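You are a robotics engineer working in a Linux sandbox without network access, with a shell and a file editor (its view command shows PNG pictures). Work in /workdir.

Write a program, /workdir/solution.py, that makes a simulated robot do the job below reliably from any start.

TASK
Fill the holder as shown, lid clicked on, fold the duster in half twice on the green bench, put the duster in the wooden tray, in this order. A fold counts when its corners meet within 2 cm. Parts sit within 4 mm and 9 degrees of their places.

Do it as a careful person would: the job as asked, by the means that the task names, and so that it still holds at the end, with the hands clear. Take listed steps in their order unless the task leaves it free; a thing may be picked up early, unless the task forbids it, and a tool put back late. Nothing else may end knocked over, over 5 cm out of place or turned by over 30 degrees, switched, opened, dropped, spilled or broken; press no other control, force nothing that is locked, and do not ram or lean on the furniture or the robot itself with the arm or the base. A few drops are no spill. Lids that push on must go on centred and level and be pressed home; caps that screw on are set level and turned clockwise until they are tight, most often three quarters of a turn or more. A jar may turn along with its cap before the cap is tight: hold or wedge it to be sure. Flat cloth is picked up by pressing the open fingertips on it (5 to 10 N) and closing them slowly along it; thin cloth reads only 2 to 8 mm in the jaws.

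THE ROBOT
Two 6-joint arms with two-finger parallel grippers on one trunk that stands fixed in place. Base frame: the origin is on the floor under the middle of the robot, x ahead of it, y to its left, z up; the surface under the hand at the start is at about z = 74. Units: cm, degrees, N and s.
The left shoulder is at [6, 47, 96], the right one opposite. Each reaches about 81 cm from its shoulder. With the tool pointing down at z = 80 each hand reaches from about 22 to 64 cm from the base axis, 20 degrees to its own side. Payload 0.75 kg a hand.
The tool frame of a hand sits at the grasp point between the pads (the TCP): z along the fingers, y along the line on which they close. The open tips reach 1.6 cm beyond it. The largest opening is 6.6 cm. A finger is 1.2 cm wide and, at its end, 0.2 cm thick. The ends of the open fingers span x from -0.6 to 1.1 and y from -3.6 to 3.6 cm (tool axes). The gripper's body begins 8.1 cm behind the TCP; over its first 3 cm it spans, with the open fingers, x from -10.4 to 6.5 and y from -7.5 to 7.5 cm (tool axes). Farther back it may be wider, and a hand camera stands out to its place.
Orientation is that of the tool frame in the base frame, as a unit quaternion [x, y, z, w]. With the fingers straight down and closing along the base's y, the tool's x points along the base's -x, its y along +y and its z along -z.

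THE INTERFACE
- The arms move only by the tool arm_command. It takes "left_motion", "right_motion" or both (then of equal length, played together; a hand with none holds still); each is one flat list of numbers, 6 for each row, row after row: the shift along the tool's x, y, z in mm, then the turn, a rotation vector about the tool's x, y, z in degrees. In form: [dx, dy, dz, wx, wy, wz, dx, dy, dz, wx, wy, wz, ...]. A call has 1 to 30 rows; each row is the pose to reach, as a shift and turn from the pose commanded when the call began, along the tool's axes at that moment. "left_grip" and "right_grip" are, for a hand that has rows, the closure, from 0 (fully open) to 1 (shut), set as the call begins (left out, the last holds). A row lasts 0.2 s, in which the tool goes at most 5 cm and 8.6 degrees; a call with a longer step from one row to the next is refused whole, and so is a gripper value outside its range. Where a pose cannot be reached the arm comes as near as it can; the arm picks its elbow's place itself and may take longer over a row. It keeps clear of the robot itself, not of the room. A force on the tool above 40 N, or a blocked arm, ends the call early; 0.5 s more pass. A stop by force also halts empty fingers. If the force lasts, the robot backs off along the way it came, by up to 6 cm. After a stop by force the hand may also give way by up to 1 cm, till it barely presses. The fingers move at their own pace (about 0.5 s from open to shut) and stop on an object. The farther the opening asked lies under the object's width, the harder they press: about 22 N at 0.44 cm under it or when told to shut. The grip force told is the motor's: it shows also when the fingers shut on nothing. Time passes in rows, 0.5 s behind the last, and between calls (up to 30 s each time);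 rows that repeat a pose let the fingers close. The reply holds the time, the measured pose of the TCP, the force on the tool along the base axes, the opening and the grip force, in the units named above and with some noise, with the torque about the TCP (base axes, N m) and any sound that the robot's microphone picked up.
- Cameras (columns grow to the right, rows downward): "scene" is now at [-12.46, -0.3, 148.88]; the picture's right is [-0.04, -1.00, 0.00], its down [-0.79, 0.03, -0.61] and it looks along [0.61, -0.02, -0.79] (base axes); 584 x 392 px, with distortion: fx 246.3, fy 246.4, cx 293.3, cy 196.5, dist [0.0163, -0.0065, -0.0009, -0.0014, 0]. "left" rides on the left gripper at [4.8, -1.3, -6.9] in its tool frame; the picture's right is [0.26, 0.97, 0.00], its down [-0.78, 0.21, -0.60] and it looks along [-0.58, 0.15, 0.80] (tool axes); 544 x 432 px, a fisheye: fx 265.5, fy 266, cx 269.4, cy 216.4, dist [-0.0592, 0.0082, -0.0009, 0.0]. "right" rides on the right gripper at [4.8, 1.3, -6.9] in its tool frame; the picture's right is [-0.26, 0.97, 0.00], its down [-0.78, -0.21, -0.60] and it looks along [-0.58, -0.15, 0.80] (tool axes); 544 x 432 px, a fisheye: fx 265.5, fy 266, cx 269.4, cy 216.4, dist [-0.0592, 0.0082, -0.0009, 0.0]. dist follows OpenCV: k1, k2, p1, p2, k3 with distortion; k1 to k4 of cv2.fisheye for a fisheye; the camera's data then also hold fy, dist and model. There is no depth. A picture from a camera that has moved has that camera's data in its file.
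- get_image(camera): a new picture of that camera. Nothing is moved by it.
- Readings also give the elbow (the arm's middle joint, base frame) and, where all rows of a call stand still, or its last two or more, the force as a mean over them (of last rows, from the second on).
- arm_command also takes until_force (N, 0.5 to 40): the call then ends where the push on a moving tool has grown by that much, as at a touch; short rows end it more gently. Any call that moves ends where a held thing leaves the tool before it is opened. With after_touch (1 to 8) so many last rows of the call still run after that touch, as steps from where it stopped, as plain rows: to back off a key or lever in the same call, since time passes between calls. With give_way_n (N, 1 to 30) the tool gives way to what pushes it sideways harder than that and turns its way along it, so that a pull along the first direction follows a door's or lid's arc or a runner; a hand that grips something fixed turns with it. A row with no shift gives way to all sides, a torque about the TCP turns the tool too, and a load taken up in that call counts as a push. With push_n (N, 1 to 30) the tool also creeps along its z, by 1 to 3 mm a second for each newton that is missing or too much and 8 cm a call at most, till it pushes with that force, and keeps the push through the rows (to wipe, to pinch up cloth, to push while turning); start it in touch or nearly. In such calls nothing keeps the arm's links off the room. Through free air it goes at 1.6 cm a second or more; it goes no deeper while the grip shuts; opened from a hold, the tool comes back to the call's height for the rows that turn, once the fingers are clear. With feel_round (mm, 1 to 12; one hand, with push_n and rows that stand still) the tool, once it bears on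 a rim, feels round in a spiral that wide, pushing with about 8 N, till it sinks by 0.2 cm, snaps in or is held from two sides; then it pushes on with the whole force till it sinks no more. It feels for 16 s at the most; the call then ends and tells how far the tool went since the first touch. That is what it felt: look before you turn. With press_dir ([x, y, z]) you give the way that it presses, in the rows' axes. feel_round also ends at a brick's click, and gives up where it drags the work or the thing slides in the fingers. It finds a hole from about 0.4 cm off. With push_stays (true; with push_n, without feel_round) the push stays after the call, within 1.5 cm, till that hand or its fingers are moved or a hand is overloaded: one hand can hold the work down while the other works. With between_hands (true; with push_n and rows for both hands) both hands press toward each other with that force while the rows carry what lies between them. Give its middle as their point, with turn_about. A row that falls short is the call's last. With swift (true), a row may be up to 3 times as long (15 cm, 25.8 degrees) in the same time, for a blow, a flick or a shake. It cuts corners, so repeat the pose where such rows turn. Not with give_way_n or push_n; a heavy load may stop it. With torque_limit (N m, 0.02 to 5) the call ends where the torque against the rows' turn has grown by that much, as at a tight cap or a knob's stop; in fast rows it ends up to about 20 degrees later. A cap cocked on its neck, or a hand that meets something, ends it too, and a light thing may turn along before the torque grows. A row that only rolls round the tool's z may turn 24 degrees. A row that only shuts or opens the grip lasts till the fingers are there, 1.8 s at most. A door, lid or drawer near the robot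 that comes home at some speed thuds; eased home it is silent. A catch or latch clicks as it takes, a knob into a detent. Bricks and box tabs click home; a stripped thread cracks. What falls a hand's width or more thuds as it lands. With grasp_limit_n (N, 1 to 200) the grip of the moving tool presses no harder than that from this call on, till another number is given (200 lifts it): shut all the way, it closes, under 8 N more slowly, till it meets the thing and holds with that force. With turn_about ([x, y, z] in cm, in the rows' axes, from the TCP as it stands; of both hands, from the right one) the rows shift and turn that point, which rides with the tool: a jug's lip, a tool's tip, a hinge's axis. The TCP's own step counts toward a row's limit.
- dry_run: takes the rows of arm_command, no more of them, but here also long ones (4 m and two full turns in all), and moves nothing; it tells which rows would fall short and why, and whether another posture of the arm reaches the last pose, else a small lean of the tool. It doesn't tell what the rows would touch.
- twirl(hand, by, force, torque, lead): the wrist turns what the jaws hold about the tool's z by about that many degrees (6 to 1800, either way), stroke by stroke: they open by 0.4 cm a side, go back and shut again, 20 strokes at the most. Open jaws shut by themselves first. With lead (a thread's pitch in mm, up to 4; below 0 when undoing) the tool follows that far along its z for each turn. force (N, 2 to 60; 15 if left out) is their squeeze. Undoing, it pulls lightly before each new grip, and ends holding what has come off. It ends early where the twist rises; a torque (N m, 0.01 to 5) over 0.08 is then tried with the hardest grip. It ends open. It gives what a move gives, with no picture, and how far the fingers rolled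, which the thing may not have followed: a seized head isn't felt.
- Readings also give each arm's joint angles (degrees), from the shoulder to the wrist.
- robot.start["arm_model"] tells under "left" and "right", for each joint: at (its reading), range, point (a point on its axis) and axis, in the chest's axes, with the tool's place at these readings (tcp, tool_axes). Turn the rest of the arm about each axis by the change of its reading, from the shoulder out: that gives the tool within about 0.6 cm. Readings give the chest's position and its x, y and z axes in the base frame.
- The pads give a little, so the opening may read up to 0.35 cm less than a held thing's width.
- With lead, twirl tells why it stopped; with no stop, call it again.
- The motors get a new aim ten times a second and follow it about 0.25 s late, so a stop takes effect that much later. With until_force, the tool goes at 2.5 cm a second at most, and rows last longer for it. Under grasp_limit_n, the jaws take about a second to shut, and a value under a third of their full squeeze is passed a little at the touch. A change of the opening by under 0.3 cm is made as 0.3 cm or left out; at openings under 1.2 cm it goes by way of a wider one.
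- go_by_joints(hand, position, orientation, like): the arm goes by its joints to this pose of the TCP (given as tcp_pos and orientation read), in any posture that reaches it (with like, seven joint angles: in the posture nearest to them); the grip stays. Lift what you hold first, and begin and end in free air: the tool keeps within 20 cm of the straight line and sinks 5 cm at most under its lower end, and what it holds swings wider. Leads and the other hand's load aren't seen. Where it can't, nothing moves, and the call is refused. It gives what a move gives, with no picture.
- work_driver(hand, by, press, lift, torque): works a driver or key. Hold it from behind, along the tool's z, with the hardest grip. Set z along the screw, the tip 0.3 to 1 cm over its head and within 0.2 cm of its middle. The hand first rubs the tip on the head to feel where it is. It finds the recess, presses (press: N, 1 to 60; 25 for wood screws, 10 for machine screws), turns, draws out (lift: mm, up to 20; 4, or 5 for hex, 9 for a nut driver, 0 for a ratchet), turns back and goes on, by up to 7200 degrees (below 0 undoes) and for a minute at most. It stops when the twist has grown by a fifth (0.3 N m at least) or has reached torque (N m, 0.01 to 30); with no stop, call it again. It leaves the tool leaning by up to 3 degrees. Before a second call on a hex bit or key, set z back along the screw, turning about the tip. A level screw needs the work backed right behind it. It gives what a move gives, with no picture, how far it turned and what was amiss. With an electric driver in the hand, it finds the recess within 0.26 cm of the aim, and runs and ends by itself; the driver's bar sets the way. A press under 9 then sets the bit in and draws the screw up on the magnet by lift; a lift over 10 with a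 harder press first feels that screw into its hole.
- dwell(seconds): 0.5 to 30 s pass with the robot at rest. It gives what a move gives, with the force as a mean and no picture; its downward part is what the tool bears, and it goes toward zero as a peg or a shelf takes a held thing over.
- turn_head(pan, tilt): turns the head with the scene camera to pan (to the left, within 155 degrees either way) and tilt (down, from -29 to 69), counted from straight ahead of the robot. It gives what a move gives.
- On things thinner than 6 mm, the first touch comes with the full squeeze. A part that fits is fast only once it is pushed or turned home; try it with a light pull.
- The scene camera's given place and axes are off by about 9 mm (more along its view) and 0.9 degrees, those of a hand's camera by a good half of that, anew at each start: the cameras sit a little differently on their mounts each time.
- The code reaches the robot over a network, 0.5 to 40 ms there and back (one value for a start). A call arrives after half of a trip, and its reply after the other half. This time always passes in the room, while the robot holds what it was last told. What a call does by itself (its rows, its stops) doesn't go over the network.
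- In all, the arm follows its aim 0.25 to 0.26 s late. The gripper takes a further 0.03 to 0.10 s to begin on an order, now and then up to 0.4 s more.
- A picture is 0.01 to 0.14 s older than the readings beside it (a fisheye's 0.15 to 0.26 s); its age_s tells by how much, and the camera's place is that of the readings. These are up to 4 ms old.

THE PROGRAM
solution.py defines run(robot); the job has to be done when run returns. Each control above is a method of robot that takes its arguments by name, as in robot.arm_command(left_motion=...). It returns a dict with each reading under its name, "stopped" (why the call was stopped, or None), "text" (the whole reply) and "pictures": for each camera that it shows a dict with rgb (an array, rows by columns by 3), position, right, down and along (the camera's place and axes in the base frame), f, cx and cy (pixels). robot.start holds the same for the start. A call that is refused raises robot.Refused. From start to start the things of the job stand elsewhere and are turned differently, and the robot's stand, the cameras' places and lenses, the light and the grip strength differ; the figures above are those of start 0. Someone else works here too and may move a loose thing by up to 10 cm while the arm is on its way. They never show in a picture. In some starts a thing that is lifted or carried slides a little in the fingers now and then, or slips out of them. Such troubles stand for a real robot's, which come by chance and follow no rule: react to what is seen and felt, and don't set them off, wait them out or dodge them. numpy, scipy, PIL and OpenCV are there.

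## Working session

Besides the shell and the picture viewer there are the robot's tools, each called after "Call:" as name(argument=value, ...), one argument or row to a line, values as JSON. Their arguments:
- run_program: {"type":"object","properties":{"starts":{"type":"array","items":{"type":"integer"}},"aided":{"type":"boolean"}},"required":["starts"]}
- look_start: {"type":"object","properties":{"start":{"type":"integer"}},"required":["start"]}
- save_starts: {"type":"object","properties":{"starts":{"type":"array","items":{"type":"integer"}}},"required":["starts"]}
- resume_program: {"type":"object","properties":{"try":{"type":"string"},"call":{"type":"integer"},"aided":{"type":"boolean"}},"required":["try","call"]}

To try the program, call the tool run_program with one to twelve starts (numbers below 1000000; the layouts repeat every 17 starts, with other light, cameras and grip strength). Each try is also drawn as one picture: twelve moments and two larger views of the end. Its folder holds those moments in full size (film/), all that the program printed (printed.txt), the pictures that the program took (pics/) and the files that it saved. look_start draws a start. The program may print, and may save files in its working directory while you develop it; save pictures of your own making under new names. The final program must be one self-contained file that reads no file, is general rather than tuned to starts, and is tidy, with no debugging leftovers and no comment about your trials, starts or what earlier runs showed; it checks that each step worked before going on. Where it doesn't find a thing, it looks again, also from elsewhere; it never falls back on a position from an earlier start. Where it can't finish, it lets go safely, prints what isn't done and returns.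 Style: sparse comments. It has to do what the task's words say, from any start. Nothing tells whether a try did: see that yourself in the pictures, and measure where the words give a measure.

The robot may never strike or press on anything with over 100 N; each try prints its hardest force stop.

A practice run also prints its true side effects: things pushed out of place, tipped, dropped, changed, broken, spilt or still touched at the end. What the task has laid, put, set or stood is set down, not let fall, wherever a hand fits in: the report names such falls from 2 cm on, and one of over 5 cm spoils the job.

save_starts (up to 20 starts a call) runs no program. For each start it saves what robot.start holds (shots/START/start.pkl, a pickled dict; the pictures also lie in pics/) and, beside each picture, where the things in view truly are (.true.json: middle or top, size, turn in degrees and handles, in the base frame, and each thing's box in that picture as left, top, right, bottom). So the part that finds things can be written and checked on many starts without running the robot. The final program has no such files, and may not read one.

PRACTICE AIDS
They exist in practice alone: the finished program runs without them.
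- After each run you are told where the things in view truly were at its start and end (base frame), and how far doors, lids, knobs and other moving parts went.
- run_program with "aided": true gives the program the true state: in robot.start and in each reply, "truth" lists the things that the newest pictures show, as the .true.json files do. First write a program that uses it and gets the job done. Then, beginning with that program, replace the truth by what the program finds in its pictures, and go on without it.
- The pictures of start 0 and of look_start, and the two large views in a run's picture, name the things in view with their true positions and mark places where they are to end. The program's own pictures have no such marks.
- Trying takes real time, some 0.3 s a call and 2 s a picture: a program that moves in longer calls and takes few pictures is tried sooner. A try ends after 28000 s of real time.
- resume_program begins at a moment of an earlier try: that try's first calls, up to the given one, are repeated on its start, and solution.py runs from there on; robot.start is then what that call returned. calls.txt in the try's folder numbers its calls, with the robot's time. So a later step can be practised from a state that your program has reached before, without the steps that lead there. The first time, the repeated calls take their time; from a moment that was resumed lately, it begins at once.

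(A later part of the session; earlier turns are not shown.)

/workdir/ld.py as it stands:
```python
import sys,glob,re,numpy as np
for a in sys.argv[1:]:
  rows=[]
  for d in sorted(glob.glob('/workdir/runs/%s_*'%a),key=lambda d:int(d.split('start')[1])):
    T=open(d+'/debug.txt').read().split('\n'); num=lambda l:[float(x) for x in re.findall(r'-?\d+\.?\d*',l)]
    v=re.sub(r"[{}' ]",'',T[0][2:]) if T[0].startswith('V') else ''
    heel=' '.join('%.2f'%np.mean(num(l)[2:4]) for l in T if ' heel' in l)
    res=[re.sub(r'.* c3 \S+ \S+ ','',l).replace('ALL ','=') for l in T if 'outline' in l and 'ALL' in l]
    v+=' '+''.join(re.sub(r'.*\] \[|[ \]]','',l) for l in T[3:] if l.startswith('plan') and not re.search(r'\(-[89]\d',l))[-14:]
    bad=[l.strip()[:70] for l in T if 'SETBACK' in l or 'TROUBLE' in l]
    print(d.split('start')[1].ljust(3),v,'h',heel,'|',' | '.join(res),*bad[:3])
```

Call:
run_program(
  starts=[0,2,3,4,8,9,12,13,34,36,38,42],
  aided=true,
)

```text
start 0: the program ran to its end; ended at 157 s after 85 calls; force stops 0; side effects: none; picture: runs/138_start0/film.png
truly, at the start (base frame, cm): polish tin middle [42.6, 28.0, 76.1], turned -127.0 degrees; lemon oil bottle middle [49.0, 45.1, 78.7], turned 162.0 degrees; round wax brush middle [49.6, 22.2, 79.6], turned -173.0 degrees; pale filler stick middle [43.6, 42.2, 77.1], turned 76.0 degrees; dark filler stick middle [29.1, 27.3, 77.1], turned -91.0 degrees; red lid middle [39.0, 18.1, 74.6], turned 103.0 degrees; duster middle [49.1, -3.8, 74.0], its own corners [[31.6, 14.1, 74.1], [31.5, -20.2, 74.1], [65.7, -21.0, 74.1], [65.8, 13.4, 74.1]], 100% lying open; green bench top [65.0, -3.0, 74.0], turned -90.0 degrees; wooden tray top [45.5, -36.4, 74.5], turned -105.0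 degrees; wooden tray middle [45.5, -36.4, 75.5], turned -105.0 degrees; leaflet middle [80.7, 25.6, 87.3], turned -107.0 degrees
truly, at the end (base frame, cm): polish tin middle [42.6, 28.0, 76.1], turned -127.0 degrees; lemon oil bottle middle [49.0, 45.1, 78.7], turned 162.0 degrees; pale filler stick middle [43.6, 42.2, 77.1], turned 76.0 degrees; dark filler stick middle [29.1, 27.3, 77.1], turned -91.0 degrees; red lid middle [39.0, 18.1, 74.6], turned 103.0 degrees; duster middle [35.7, -8.3, 74.5], its own corners [[26.3, 0.6, 74.1], [28.6, -2.2, 74.0], [28.8, 0.1, 74.1], [27.0, 0.6, 74.1]], 28% lying open; wooden tray top [45.5, -36.4, 74.5], turned -105.0 degrees; wooden tray middle [45.5, -36.4, 75.5], turned -105.0 degrees

start 2: the program ran to its end; ended at 206 s after 110 calls; force stops 0; side effects: none; picture: runs/138_start2/film.png
truly, at the start (base frame, cm): polish tin middle [53.2, 21.0, 76.1], turned 99.0 degrees; lemon oil bottle middle [38.3, 22.6, 78.7], turned 89.0 degrees; round wax brush middle [40.6, 45.1, 79.6], turned -74.0 degrees; pale filler stick middle [47.9, 21.5, 77.1], turned 169.0 degrees; dark filler stick middle [48.9, 38.5, 77.1], turned 12.0 degrees; red lid middle [37.9, 31.0, 74.6], turned 60.0 degrees; duster middle [56.7, -9.5, 74.0], its own corners [[38.9, 8.1, 74.1], [39.5, -26.3, 74.1], [73.6, -26.3, 74.1], [73.1, 8.0, 74.1]], 100% lying open; green bench top [70.0, -8.0, 74.0], turned -90.0 degrees; wooden tray top [47.2, -46.2, 74.5], turned -80.0 degrees
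truly, at the end (base frame, cm): polish tin middle [53.2, 21.0, 76.1], turned 99.0 degrees; lemon oil bottle middle [38.3, 22.6, 78.7], turned 89.0 degrees; round wax brush middle [40.6, 45.1, 79.6], turned -74.0 degrees; dark filler stick middle [48.9, 38.5, 77.1], turned 12.0 degrees; red lid middle [37.9, 31.0, 74.6], turned 60.0 degrees; duster middle [38.6, -8.3, 74.4], its own corners [[29.3, 0.2, 74.1], [30.8, -1.8, 74.1], [31.0, -0.3, 74.1], [30.0, -0.1, 74.1]], 28% lying open; wooden tray middle [47.2, -46.2, 75.5], turned -80.0 degrees

start 3: the program ran to its end; ended at 161 s after 91 calls; force stops 0; side effects: none; picture: runs/138_start3/film.png
truly, at the start (base frame, cm): polish tin middle [36.4, 29.0, 76.1], turned -5.0 degrees; lemon oil bottle middle [26.7, 48.6, 78.7], turned 24.0 degrees; round wax brush middle [24.7, 40.5, 79.6], turned -137.0 degrees; pale filler stick middle [30.2, 33.5, 77.1], turned -83.0 degrees; dark filler stick middle [39.6, 57.8, 77.1], turned -53.0 degrees; red lid middle [27.3, 26.4, 74.6], turned 106.0 degrees; duster middle [39.9, 1.3, 74.0], its own corners [[20.8, 17.4, 74.1], [24.1, -16.8, 74.1], [58.1, -14.1, 74.1], [54.8, 20.0, 74.1]], 100% lying open; green bench top [60.0, 2.0, 74.0], turned -90.0 degrees; wooden tray middle [47.4, -35.8, 75.5], turned -75.0 degrees
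truly, at the end (base frame, cm): polish tin middle [36.4, 29.0, 76.1], turned -5.0 degrees; red lid middle [27.3, 26.4, 74.6], turned 106.0 degrees; duster middle [36.9, -8.3, 74.5], its own corners [[27.2, 0.3, 74.1], [30.2, -1.7, 74.0], [29.8, -0.5, 74.1], [27.8, 0.2, 74.1]], 28% lying open; green bench top [60.0, 2.0, 74.0], turned -90.0 degrees; wooden tray top [47.4, -35.8, 74.5], turned -75.0 degrees; wooden tray middle [47.4, -35.8, 75.5], turned -75.0 degrees

start 4: the program ran to its end; ended at 156 s after 85 calls; force stops 0; side effects: none; picture: runs/138_start4/film.png
truly, at the start (base frame, cm): polish tin middle [45.1, 20.2, 76.1], turned 174.0 degrees; lemon oil bottle middle [28.2, 36.7, 78.7], turned 114.0 degrees; round wax brush middle [55.0, 48.4, 79.6], turned 48.0 degrees; pale filler stick middle [42.3, 38.7, 77.1], turned -110.0 degrees; dark filler stick middle [47.3, 27.7, 77.1], turned 65.0 degrees; red lid middle [36.2, 23.6, 74.6], turned 104.0 degrees; duster middle [43.7, -6.0, 74.0], its own corners [[26.7, 12.4, 74.1], [25.7, -22.0, 74.1], [59.9, -23.5, 74.1], [60.7, 10.7, 74.1]], 100% lying open; green bench top [65.0, -3.0, 74.0], turned -90.0 degrees; wooden tray top [55.1, -39.1, 74.5], turned -94.0 degrees
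truly, at the end (base frame, cm): polish tin middle [45.1, 20.2, 76.1], turned 174.0 degrees; round wax brush middle [55.0, 48.4, 79.6], turned 48.0 degrees; pale filler stick middle [42.3, 38.7, 77.1], turned -110.0 degrees; dark filler stick middle [47.3, 27.7, 77.1], turned 65.0 degrees; red lid middle [36.2, 23.6, 74.6], turned 104.0 degrees; duster middle [37.6, -7.6, 74.6], its own corners [[28.8, 1.5, 74.1], [31.4, -0.6, 74.0], [30.4, 0.7, 74.1], [29.3, 1.4, 74.1]], 26% lying open; green bench top [65.0, -3.0, 74.0], turned -90.0 degrees; wooden tray top [55.1, -39.1, 74.5], turned -94.0 degrees; wooden tray middle [55.1, -39.1, 75.5], turned -94.0 degrees

start 8: the program ran to its end; ended at 156 s after 84 calls; force stops 0; side effects: none; picture: runs/138_start8/film.png
truly, at the start (base frame, cm): polish tin middle [40.7, 20.7, 76.1], turned -104.0 degrees; lemon oil bottle middle [41.3, 39.5, 78.7], turned -97.0 degrees; round wax brush middle [49.6, 29.5, 79.6], turned 103.0 degrees; pale filler stick middle [37.8, 32.3, 77.1], turned 117.0 degrees; dark filler stick middle [56.9, 46.0, 77.1], turned -82.0 degrees; red lid middle [29.5, 40.2, 74.6], turned 76.0 degrees; duster middle [47.6, -4.9, 74.0], its own corners [[30.5, 13.4, 74.1], [29.7, -20.9, 74.1], [63.8, -22.4, 74.1], [64.6, 11.8, 74.1]], 100% lying open; green bench top [65.0, -3.0, 74.0], turned -90.0 degrees; wooden tray top [55.9, -43.3, 74.5], turned -63.0 degrees
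truly, at the end (base frame, cm): polish tin middle [40.7, 20.7, 76.1], turned -104.0 degrees; lemon oil bottle middle [41.3, 39.5, 78.7], turned -97.0 degrees; round wax brush middle [49.6, 29.5, 79.6], turned 103.0 degrees; pale filler stick middle [37.8, 32.3, 77.1], turned 117.0 degrees; dark filler stick middle [56.9, 46.0, 77.1], turned -82.0 degrees; duster middle [38.1, -7.8, 74.6], its own corners [[30.9, 1.5, 74.2], [31.8, 0.3, 74.1], [30.2, 0.9, 74.1], [30.7, 0.9, 74.2]], 26% lying open; wooden tray middle [55.9, -43.3, 75.5], turned -63.0 degrees

start 9: the program ran to its end; ended at 235 s after 133 calls; force stops 0; side effects: none; picture: runs/138_start9/film.png
truly, at the start (base frame, cm): polish tin middle [40.1, 29.4, 76.1], turned 36.0 degrees; lemon oil bottle middle [41.5, 17.8, 78.7], turned 180.0 degrees; round wax brush middle [41.0, 39.8, 79.6], turned -85.0 degrees; pale filler stick middle [32.5, 30.5, 77.1], turned -55.0 degrees; dark filler stick middle [47.7, 43.1, 77.1], turned 42.0 degrees; red lid middle [41.7, 47.8, 74.6], turned 80.0 degrees; duster middle [44.3, -3.4, 74.0], its own corners [[25.5, 13.2, 74.1], [28.0, -21.1, 74.1], [62.2, -19.3, 74.1], [59.7, 15.0, 74.1]], 100% lying open; green bench top [65.0, -3.0, 74.0], turned -90.0 degrees; wooden tray top [55.9, -44.2, 74.5], turned -75.0 degrees
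truly, at the end (base frame, cm): polish tin middle [40.1, 29.4, 76.1], turned 36.0 degrees; round wax brush middle [41.0, 39.8, 79.6], turned -85.0 degrees; pale filler stick middle [32.5, 30.5, 77.1], turned -55.0 degrees; dark filler stick middle [47.7, 43.1, 77.1], turned 42.0 degrees; red lid middle [41.7, 47.8, 74.6], turned 80.0 degrees; duster middle [37.4, -7.7, 74.4], its own corners [[30.0, 1.3, 74.1], [31.6, -1.0, 74.0], [28.6, 0.6, 74.1], [27.9, 0.5, 74.1]], 30% lying open; wooden tray middle [55.9, -44.2, 75.5], turned -75.0 degrees

start 12: the program ran to its end; ended at 149 s after 80 calls; force stops 0; side effects: none; picture: runs/138_start12/film.png
truly, at the start (base frame, cm): polish tin middle [27.4, 36.7, 76.1], turned -134.0 degrees; lemon oil bottle middle [26.7, 26.8, 78.7], turned 75.0 degrees; round wax brush middle [38.6, 44.1, 79.6], turned 120.0 degrees; pale filler stick middle [32.4, 51.0, 77.1], turned -79.0 degrees; dark filler stick middle [37.2, 35.7, 77.1], turned 15.0 degrees; red lid middle [31.7, 19.6, 74.6], turned 16.0 degrees; duster middle [40.2, -0.9, 74.0], its own corners [[23.2, 17.5, 74.1], [22.2, -16.9, 74.1], [56.4, -18.5, 74.1], [57.2, 15.8, 74.1]], 100% lying open; green bench top [60.0, -3.0, 74.0], turned -90.0 degrees; wooden tray top [51.3, -44.4, 74.5], turned -96.0 degrees
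truly, at the end (base frame, cm): lemon oil bottle middle [26.7, 26.8, 78.7], turned 75.0 degrees; round wax brush middle [38.6, 44.1, 79.6], turned 120.0 degrees; dark filler stick middle [37.2, 35.7, 77.1], turned 15.0 degrees; red lid middle [31.7, 19.6, 74.6], turned 16.0 degrees; duster middle [37.9, -7.8, 74.4], its own corners [[28.2, 1.2, 74.1], [31.0, -1.3, 74.1], [31.5, -0.2, 74.1], [28.8, 1.1, 74.1]], 29% lying open; wooden tray top [51.3, -44.4, 74.5], turned -96.0 degrees; wooden tray middle [51.3, -44.4, 75.5], turned -96.0 degrees

start 13: the program ran to its end; ended at 154 s after 83 calls; force stops 0; side effects: none; picture: runs/138_start13/film.png
truly, at the start (base frame, cm): polish tin middle [45.0, 33.1, 76.1], turned -153.0 degrees; lemon oil bottle middle [44.9, 61.3, 78.7], turned 135.0 degrees; round wax brush middle [48.6, 40.9, 79.6], turned -35.0 degrees; pale filler stick middle [49.1, 54.9, 77.1], turned -142.0 degrees; dark filler stick middle [36.3, 27.8, 77.1], turned -67.0 degrees; red lid middle [33.7, 49.2, 74.6], turned 39.0 degrees; duster middle [43.5, 4.9, 74.0], its own corners [[26.9, 23.7, 74.1], [25.1, -10.6, 74.1], [59.2, -13.1, 74.1], [61.0, 21.2, 74.1]], 100% lying open; green bench top [65.0, 7.0, 74.0], turned -90.0 degrees; wooden tray top [48.6, -33.5, 74.5], turned -78.0 degrees; wooden tray middle [48.6, -33.5, 75.5], turned -78.0 degrees
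truly, at the end (base frame, cm): polish tin middle [45.0, 33.1, 76.1], turned -153.0 degrees; lemon oil bottle middle [44.9, 61.3, 78.7], turned 135.0 degrees; round wax brush middle [48.6, 40.9, 79.6], turned -35.0 degrees; pale filler stick middle [49.1, 54.9, 77.1], turned -142.0 degrees; dark filler stick middle [36.3, 27.8, 77.1], turned -67.0 degrees; red lid middle [33.7, 49.2, 74.6], turned 39.0 degrees; duster middle [37.0, -7.6, 74.5], its own corners [[31.6, 1.6, 74.4], [31.2, 0.6, 74.1], [29.5, 1.5, 74.1], [28.7, 1.5, 74.1]], 27% lying open; green bench top [65.0, 7.0, 74.0], turned -90.0 degrees; wooden tray top [48.6, -33.5, 74.5], turned -78.0 degrees; wooden tray middle [48.6, -33.5, 75.5], turned -78.0 degrees

start 34: the program ran to its end; ended at 155 s after 81 calls; force stops 0; side effects: none; picture: runs/138_start34/film.png
truly, at the start (base frame, cm): polish tin middle [42.6, 28.0, 76.1], turned -127.0 degrees; lemon oil bottle middle [49.0, 45.1, 78.7], turned 162.0 degrees; round wax brush middle [49.6, 22.2, 79.6], turned -173.0 degrees; pale filler stick middle [43.6, 42.2, 77.1], turned 76.0 degrees; dark filler stick middle [29.1, 27.3, 77.1], turned -91.0 degrees; red lid middle [39.0, 18.1, 74.6], turned 103.0 degrees; duster middle [49.1, -3.8, 74.0], its own corners [[31.6, 14.1, 74.1], [31.5, -20.2, 74.1], [65.7, -21.0, 74.1], [65.8, 13.4, 74.1]], 100% lying open; green bench top [65.0, -3.0, 74.0], turned -90.0 degrees; wooden tray top [45.5, -36.4, 74.5], turned -105.0 degrees; leaflet middle [80.7, 25.6, 87.3], turned -107.0 degrees
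truly, at the end (base frame, cm): polish tin middle [42.6, 28.0, 76.1], turned -127.0 degrees; lemon oil bottle middle [49.0, 45.1, 78.7], turned 162.0 degrees; pale filler stick middle [43.6, 42.2, 77.1], turned 76.0 degrees; dark filler stick middle [29.1, 27.3, 77.1], turned -91.0 degrees; red lid middle [39.0, 18.1, 74.6], turned 103.0 degrees; duster middle [36.6, -7.9, 74.6], its own corners [[28.7, 1.5, 74.1], [29.0, -1.4, 74.1], [29.1, 1.0, 74.1], [29.4, 1.2, 74.1]], 26% lying open; wooden tray top [45.5, -36.4, 74.5], turned -105.0 degrees; wooden tray middle [45.5, -36.4, 75.5], turned -105.0 degrees

start 36: the program ran to its end; ended at 208 s after 106 calls; force stops 0; side effects: none; picture: runs/138_start36/film.png
truly, at the start (base frame, cm): polish tin middle [53.2, 21.0, 76.1], turned 99.0 degrees; lemon oil bottle middle [38.3, 22.6, 78.7], turned 89.0 degrees; round wax brush middle [40.6, 45.1, 79.6], turned -74.0 degrees; pale filler stick middle [47.9, 21.5, 77.1], turned 169.0 degrees; dark filler stick middle [48.9, 38.5, 77.1], turned 12.0 degrees; red lid middle [37.9, 31.0, 74.6], turned 60.0 degrees; duster middle [56.7, -9.5, 74.0], its own corners [[38.9, 8.1, 74.1], [39.5, -26.3, 74.1], [73.6, -26.3, 74.1], [73.1, 8.0, 74.1]], 100% lying open; green bench top [70.0, -8.0, 74.0], turned -90.0 degrees; wooden tray top [47.2, -46.2, 74.5], turned -80.0 degrees; wooden tray middle [47.2, -46.2, 75.5], turned -80.0 degrees
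truly, at the end (base frame, cm): lemon oil bottle middle [38.3, 22.6, 78.7], turned 89.0 degrees; round wax brush middle [40.6, 45.1, 79.6], turned -74.0 degrees; dark filler stick middle [48.9, 38.5, 77.1], turned 12.0 degrees; red lid middle [37.9, 31.0, 74.6], turned 60.0 degrees; duster middle [38.7, -9.1, 75.0], its own corners [[30.2, 1.2, 74.1], [35.2, -2.1, 74.1], [33.5, -1.1, 74.1], [30.7, 0.7, 74.1]], 24% lying open; wooden tray top [47.2, -46.2, 74.5], turned -80.0 degrees; wooden tray middle [47.2, -46.2, 75.5], turned -80.0 degrees

start 38: the program ran to its end; ended at 155 s after 87 calls; force stops 0; side effects: none; picture: runs/138_start38/film.png
truly, at the start (base frame, cm): polish tin middle [45.1, 20.2, 76.1], turned 174.0 degrees; lemon oil bottle middle [28.3, 36.7, 78.7], turned 114.0 degrees; round wax brush middle [55.0, 48.4, 79.6], turned 48.0 degrees; pale filler stick middle [42.3, 38.7, 77.1], turned -110.0 degrees; dark filler stick middle [47.3, 27.7, 77.1], turned 65.0 degrees; red lid middle [36.2, 23.6, 74.6], turned 104.0 degrees; duster middle [43.7, -6.0, 74.0], its own corners [[26.7, 12.4, 74.1], [25.7, -22.0, 74.1], [59.9, -23.6, 74.1], [60.7, 10.7, 74.1]], 100% lying open; green bench top [65.0, -3.0, 74.0], turned -90.0 degrees; wooden tray top [55.1, -39.1, 74.5], turned -94.0 degrees
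truly, at the end (base frame, cm): pale filler stick middle [42.3, 38.7, 77.1], turned -110.0 degrees; red lid middle [36.2, 23.6, 74.6], turned 104.0 degrees; duster middle [37.9, -11.0, 75.5], its own corners [[29.4, 0.2, 74.1], [34.1, -7.5, 74.0], [34.4, -2.9, 74.1], [32.8, -3.5, 74.1]], 25% lying open; wooden tray middle [55.1, -39.1, 75.5], turned -94.0 degrees

start 42: the program ran to its end; ended at 154 s after 82 calls; force stops 0; side effects: none; picture: runs/138_start42/film.png
truly, at the start (base frame, cm): polish tin middle [40.7, 20.7, 76.1], turned -104.0 degrees; lemon oil bottle middle [41.3, 39.5, 78.7], turned -97.0 degrees; round wax brush middle [49.6, 29.5, 79.6], turned 103.0 degrees; pale filler stick middle [37.8, 32.3, 77.1], turned 117.0 degrees; dark filler stick middle [56.9, 46.0, 77.1], turned -82.0 degrees; red lid middle [29.5, 40.2, 74.6], turned 76.0 degrees; duster middle [47.6, -4.9, 74.0], its own corners [[30.5, 13.4, 74.1], [29.7, -20.9, 74.1], [63.8, -22.4, 74.1], [64.6, 11.9, 74.1]], 100% lying open; green bench top [65.0, -3.0, 74.0], turned -90.0 degrees; wooden tray top [55.9, -43.3, 74.5], turned -63.0 degrees
truly, at the end (base frame, cm): duster middle [37.3, -8.5, 74.3], its own corners [[27.6, -0.2, 74.1], [29.1, -2.3, 74.1], [29.5, -0.5, 74.1], [29.1, 0.0, 74.1]], 27% lying open; wooden tray middle [55.9, -43.3, 75.5], turned -63.0 degrees
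```

```bash
cd /workdir; python ld.py 138; for s in 0 3 4 12 34 42 13; do echo == $s; grep "   at\|pinched" runs/138_start$s/debug.txt | tail -4; done
```

```text
0   stow:0,way:[(0,15.9,-35),(6,14.7,-35),(10,13.5,-30),(14,11.3,-25),(18,7.9,-20),(22,4,-15)] (0,20),(0,0) h 0.50 | x -0.7 1.6 1.8 y 0 -2.8 -0.5 =3.6 SETBACK the left hand can't reach [ 27.9 -13.6  83.9]
2   stow:0,way:[(0,15.9,-35),(6,14.7,-35),(10,13.5,-30),(14,11.3,-25),(18,7.9,-20),(22,4,-15)] (2,15),(2,0) h 0.40 | x -0.7 0.8 1.0 y 0.3 -1.7 -0.2 =2.5 SETBACK the left hand can't reach [ 31.5 -13.3  83. ]
3   stow:0,way:[(0,15.9,-35),(6,14.7,-35),(10,13.5,-30),(14,11.3,-25),(18,7.9,-20),(22,4,-15)] (1,15),(1,0) h 0.70 0.30 | x -0.6 2.4 2.0 y 0.1 -1.9 -0.7 =3.6 SETBACK the left hand can't reach [ 29.9 -13.9  83.8]
4   stow:0,way:[(0,15.9,-35),(6,14.7,-35),(10,13.5,-30),(14,11.3,-25),(18,7.9,-20),(22,4,-15)] (1,15),(1,-6) h 0.55 | x -0.5 2.1 1.1 y 0.1 -2.0 -0.7 =3.3 SETBACK the left hand can't reach [ 30.1 -13.6  83.6]
8   stow:0,way:[(0,15.9,-35),(6,14.7,-35),(10,13.5,-30),(14,11.3,-25),(18,7.9,-20),(22,4,-15)] (1,15),(1,0) h 0.50 | x 0.2 1.1 -0.5 y 0.6 -0.6 0 =1.7 SETBACK the left hand can't reach [ 30.5 -13.6  83.9]
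9   stow:0,way:[(0,15.9,-35),(6,14.7,-35),(10,13.5,-30),(14,11.3,-25),(18,7.9,-20),(22,4,-15)] (3,15),(3,0) h -0.65 | x 2.1 3.7 0.7 y 0.8 -1.5 0.1 =4.0 SETBACK the duster is not in both hands SETBACK the left hand can't reach [ 28.8 -14.   83.6]
12  stow:0,way:[(0,15.9,-35),(6,14.7,-35),(10,13.5,-30),(14,11.3,-25),(18,7.9,-20),(22,4,-15)] (2,15),(2,0) h 0.65 | x -0.6 2.2 2.7 y 0.1 -2.4 -1.3 =3.8 SETBACK the left hand can't reach [ 30.1 -13.4  83.7]
13  stow:0,way:[(0,15.9,-35),(6,14.7,-35),(10,13.5,-30),(14,11.3,-25),(18,7.9,-20),(22,4,-15)] (0,20),(0,0) h 0.45 | x 2.9 2.5 0.8 y 0.1 -0.9 0 =2.9
34  stow:0,way:[(0,15.9,-35),(6,14.7,-35),(10,13.5,-30),(14,11.3,-25),(18,7.9,-20),(22,4,-15)] (1,15),(1,0) h 0.55 | x -0.7 -0.4 -0.3 y 0.3 -2.6 -0.2 =2.9 SETBACK the left hand can't reach [ 28.4 -13.3  83.4]
36  stow:0,way:[(0,15.9,-35),(6,14.7,-35),(10,13.5,-30),(14,11.3,-25),(18,7.9,-20),(22,4,-15)] 0)(1,20),(1,0) h 0.45 | x -0.5 4.5 2.8 y 0.5 -2.8 -1.8 =6.0
38  stow:0,way:[(0,15.9,-35),(6,14.7,-35),(10,13.5,-30),(14,11.3,-25),(18,7.9,-20),(22,4,-15)] (0,15),(0,0) h 0.70 0.25 | x -3.4 1.3 1.6 y 3.7 -4.0 0.6 =9.0 SETBACK the left hand can't reach [ 30.6 -13.6  84.1]
42  stow:0,way:[(0,15.9,-35),(6,14.7,-35),(10,13.5,-30),(14,11.3,-25),(18,7.9,-20),(22,4,-15)] (1,15),(1,0) h 0.55 | x -1.5 0 0.4 y -0.2 -2.3 -0.5 =2.6
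== 0
61 pinched c3 27.8 13.6 c0 0 0.6 c1-2 0 0.6 c2 0 -30.1 w 0.68 0.18
   at 9 17.2 -35.0 x [-0.95 -0.25 -0.45 -0.25] y [ 2.74  2.84 -0.06 -1.16] z [2.6 2.2 2.  2.9]
   at -1 13.5 -25.0 x [-1.18 -0.68  0.62  0.32] y [4.93 5.23 5.23 1.93] z [0.1 0.1 0.1 0.1]
   at -13 4 5.0 x [-1.68 -1.18  0.62  0.42] y [13.48 13.68 13.28 10.98] z [0.1 0.1 0.1 0. ]
== 3
66 pinched c3 28.9 11.7 c0 0.2 0.8 c1-2 -0.2 0.7 c2 0.1 -30 w 0.22 0.28
   at 9 17.2 -35.0 x [-2.64 -1.84 -1.34 -0.94] y [ 2.97  1.37 -0.83 -1.63] z [2.6 1.9 1.7 2.1]
   at -1 13.5 -20.0 x [-1.55 -1.15  0.15  0.65] y [5.78 6.08 5.18 3.28] z [0.1 0.1 0.1 0.1]
   at -13 4 10.0 x [-2.96 -2.36 -0.36  0.04] y [13.42 13.32 12.72 11.52] z [0.1 0.1 0.1 0. ]
== 4
60 pinched c3 29.0 9.5 c0 0.1 0.6 c1-2 0.6 0.6 c2 0 -30.3 w 0.38 0.24
   at 9 17.2 -40.0 x [-0.55  0.55 -0.45  0.65] y [ 3.12  0.42 -0.78 -0.78] z [2.5 1.8 1.6 1.9]
   at -1 13.5 -20.0 x [-1.1 -0.6  0.   0.9] y [6.08 6.28 5.08 3.48] z [0.1 0.1 0.1 0.1]
   at -13 4 10.0 x [-1.32 -0.82  0.18  1.18] y [14.46 14.46 13.76 12.46] z [0.1 0.1 0.1 0. ]
== 12
56 pinched c3 29.8 10.3 c0 -0.3 0.8 c1-2 -0.4 1.2 c2 -0.1 -30.1 w 0.24 0.16
   at 9 17.2 -35.0 x [-1.57 -1.07  0.03  0.03] y [ 2.44  2.14 -0.26 -0.86] z [2.3 2.1 1.6 2. ]
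   at -1 13.5 -20.0 x [-1.89 -1.19  1.21  0.61] y [6.08 6.18 5.38 3.78] z [0.1 0.1 0.1 0.1]
   at -13 4 10.0 x [-2.05 -1.45  1.15  0.75] y [13.86 13.96 12.66 11.56] z [0.1 0.1 0.1 0.1]
== 34
58 pinched c3 28.2 13.5 c0 0.2 0.6 c1-2 0.2 0.8 c2 -0.2 -30.1 w 0.19 0.18
   at 9 17.2 -35.0 x [ 0.07  0.57 -0.43  0.97] y [ 1.58  1.58 -1.12 -2.22] z [2.6 2.5 1.9 1.6]
   at -1 13.5 -22.5 x [-0.61 -0.11 -0.51  0.29] y [4.81 4.61 4.51 2.21] z [0.1 0.1 0.1 0.1]
   at -13 4 7.5 x [0.24 0.84 0.54 0.44] y [14.31 14.01 13.81 11.41] z [0.1 0.1 0.1 0.1]
== 42
59 pinched c3 29.4 9.8 c0 0 1.0 c1-2 0 0.6 c2 -0.1 -29.8 w 0.3 0.23
   at 9 17.2 -35.0 x [-0.74  0.56  0.36  0.26] y [ 2.55  1.55 -0.15 -0.95] z [2.4 1.8 1.7 2.1]
   at -1 13.5 -20.0 x [-1.35  0.25  0.55 -0.15] y [4.63 5.03 4.53 1.63] z [0.1 0.1 0.1 0.1]
   at -13 4 10.0 x [-2.94 -1.34 -0.94 -1.44] y [12.66 12.86 12.36 10.66] z [0.1 0.1 0.1 0.1]
== 13
60 pinched c3 27.9 13.1 c0 0.5 0.7 c1-2 0.8 0.3 c2 0.6 -30.1 w 0.2 0.76
   at 9 17.2 -35.0 x [ 0.66 -1.74 -1.44  0.86] y [2.58 2.28 1.28 0.58] z [1.9 2.1 1.4 1. ]
   at -1 13.5 -25.0 x [ 1.24 -1.46 -0.76  1.24] y [6.21 5.81 6.01 4.71] z [0.2 0.1 0.1 0.1]
   at -13 4 7.5 x [ 2.52 -0.28  0.52  2.12] y [14.09 14.29 14.29 13.39] z [0.3 0.1 0.1 0.1]
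```

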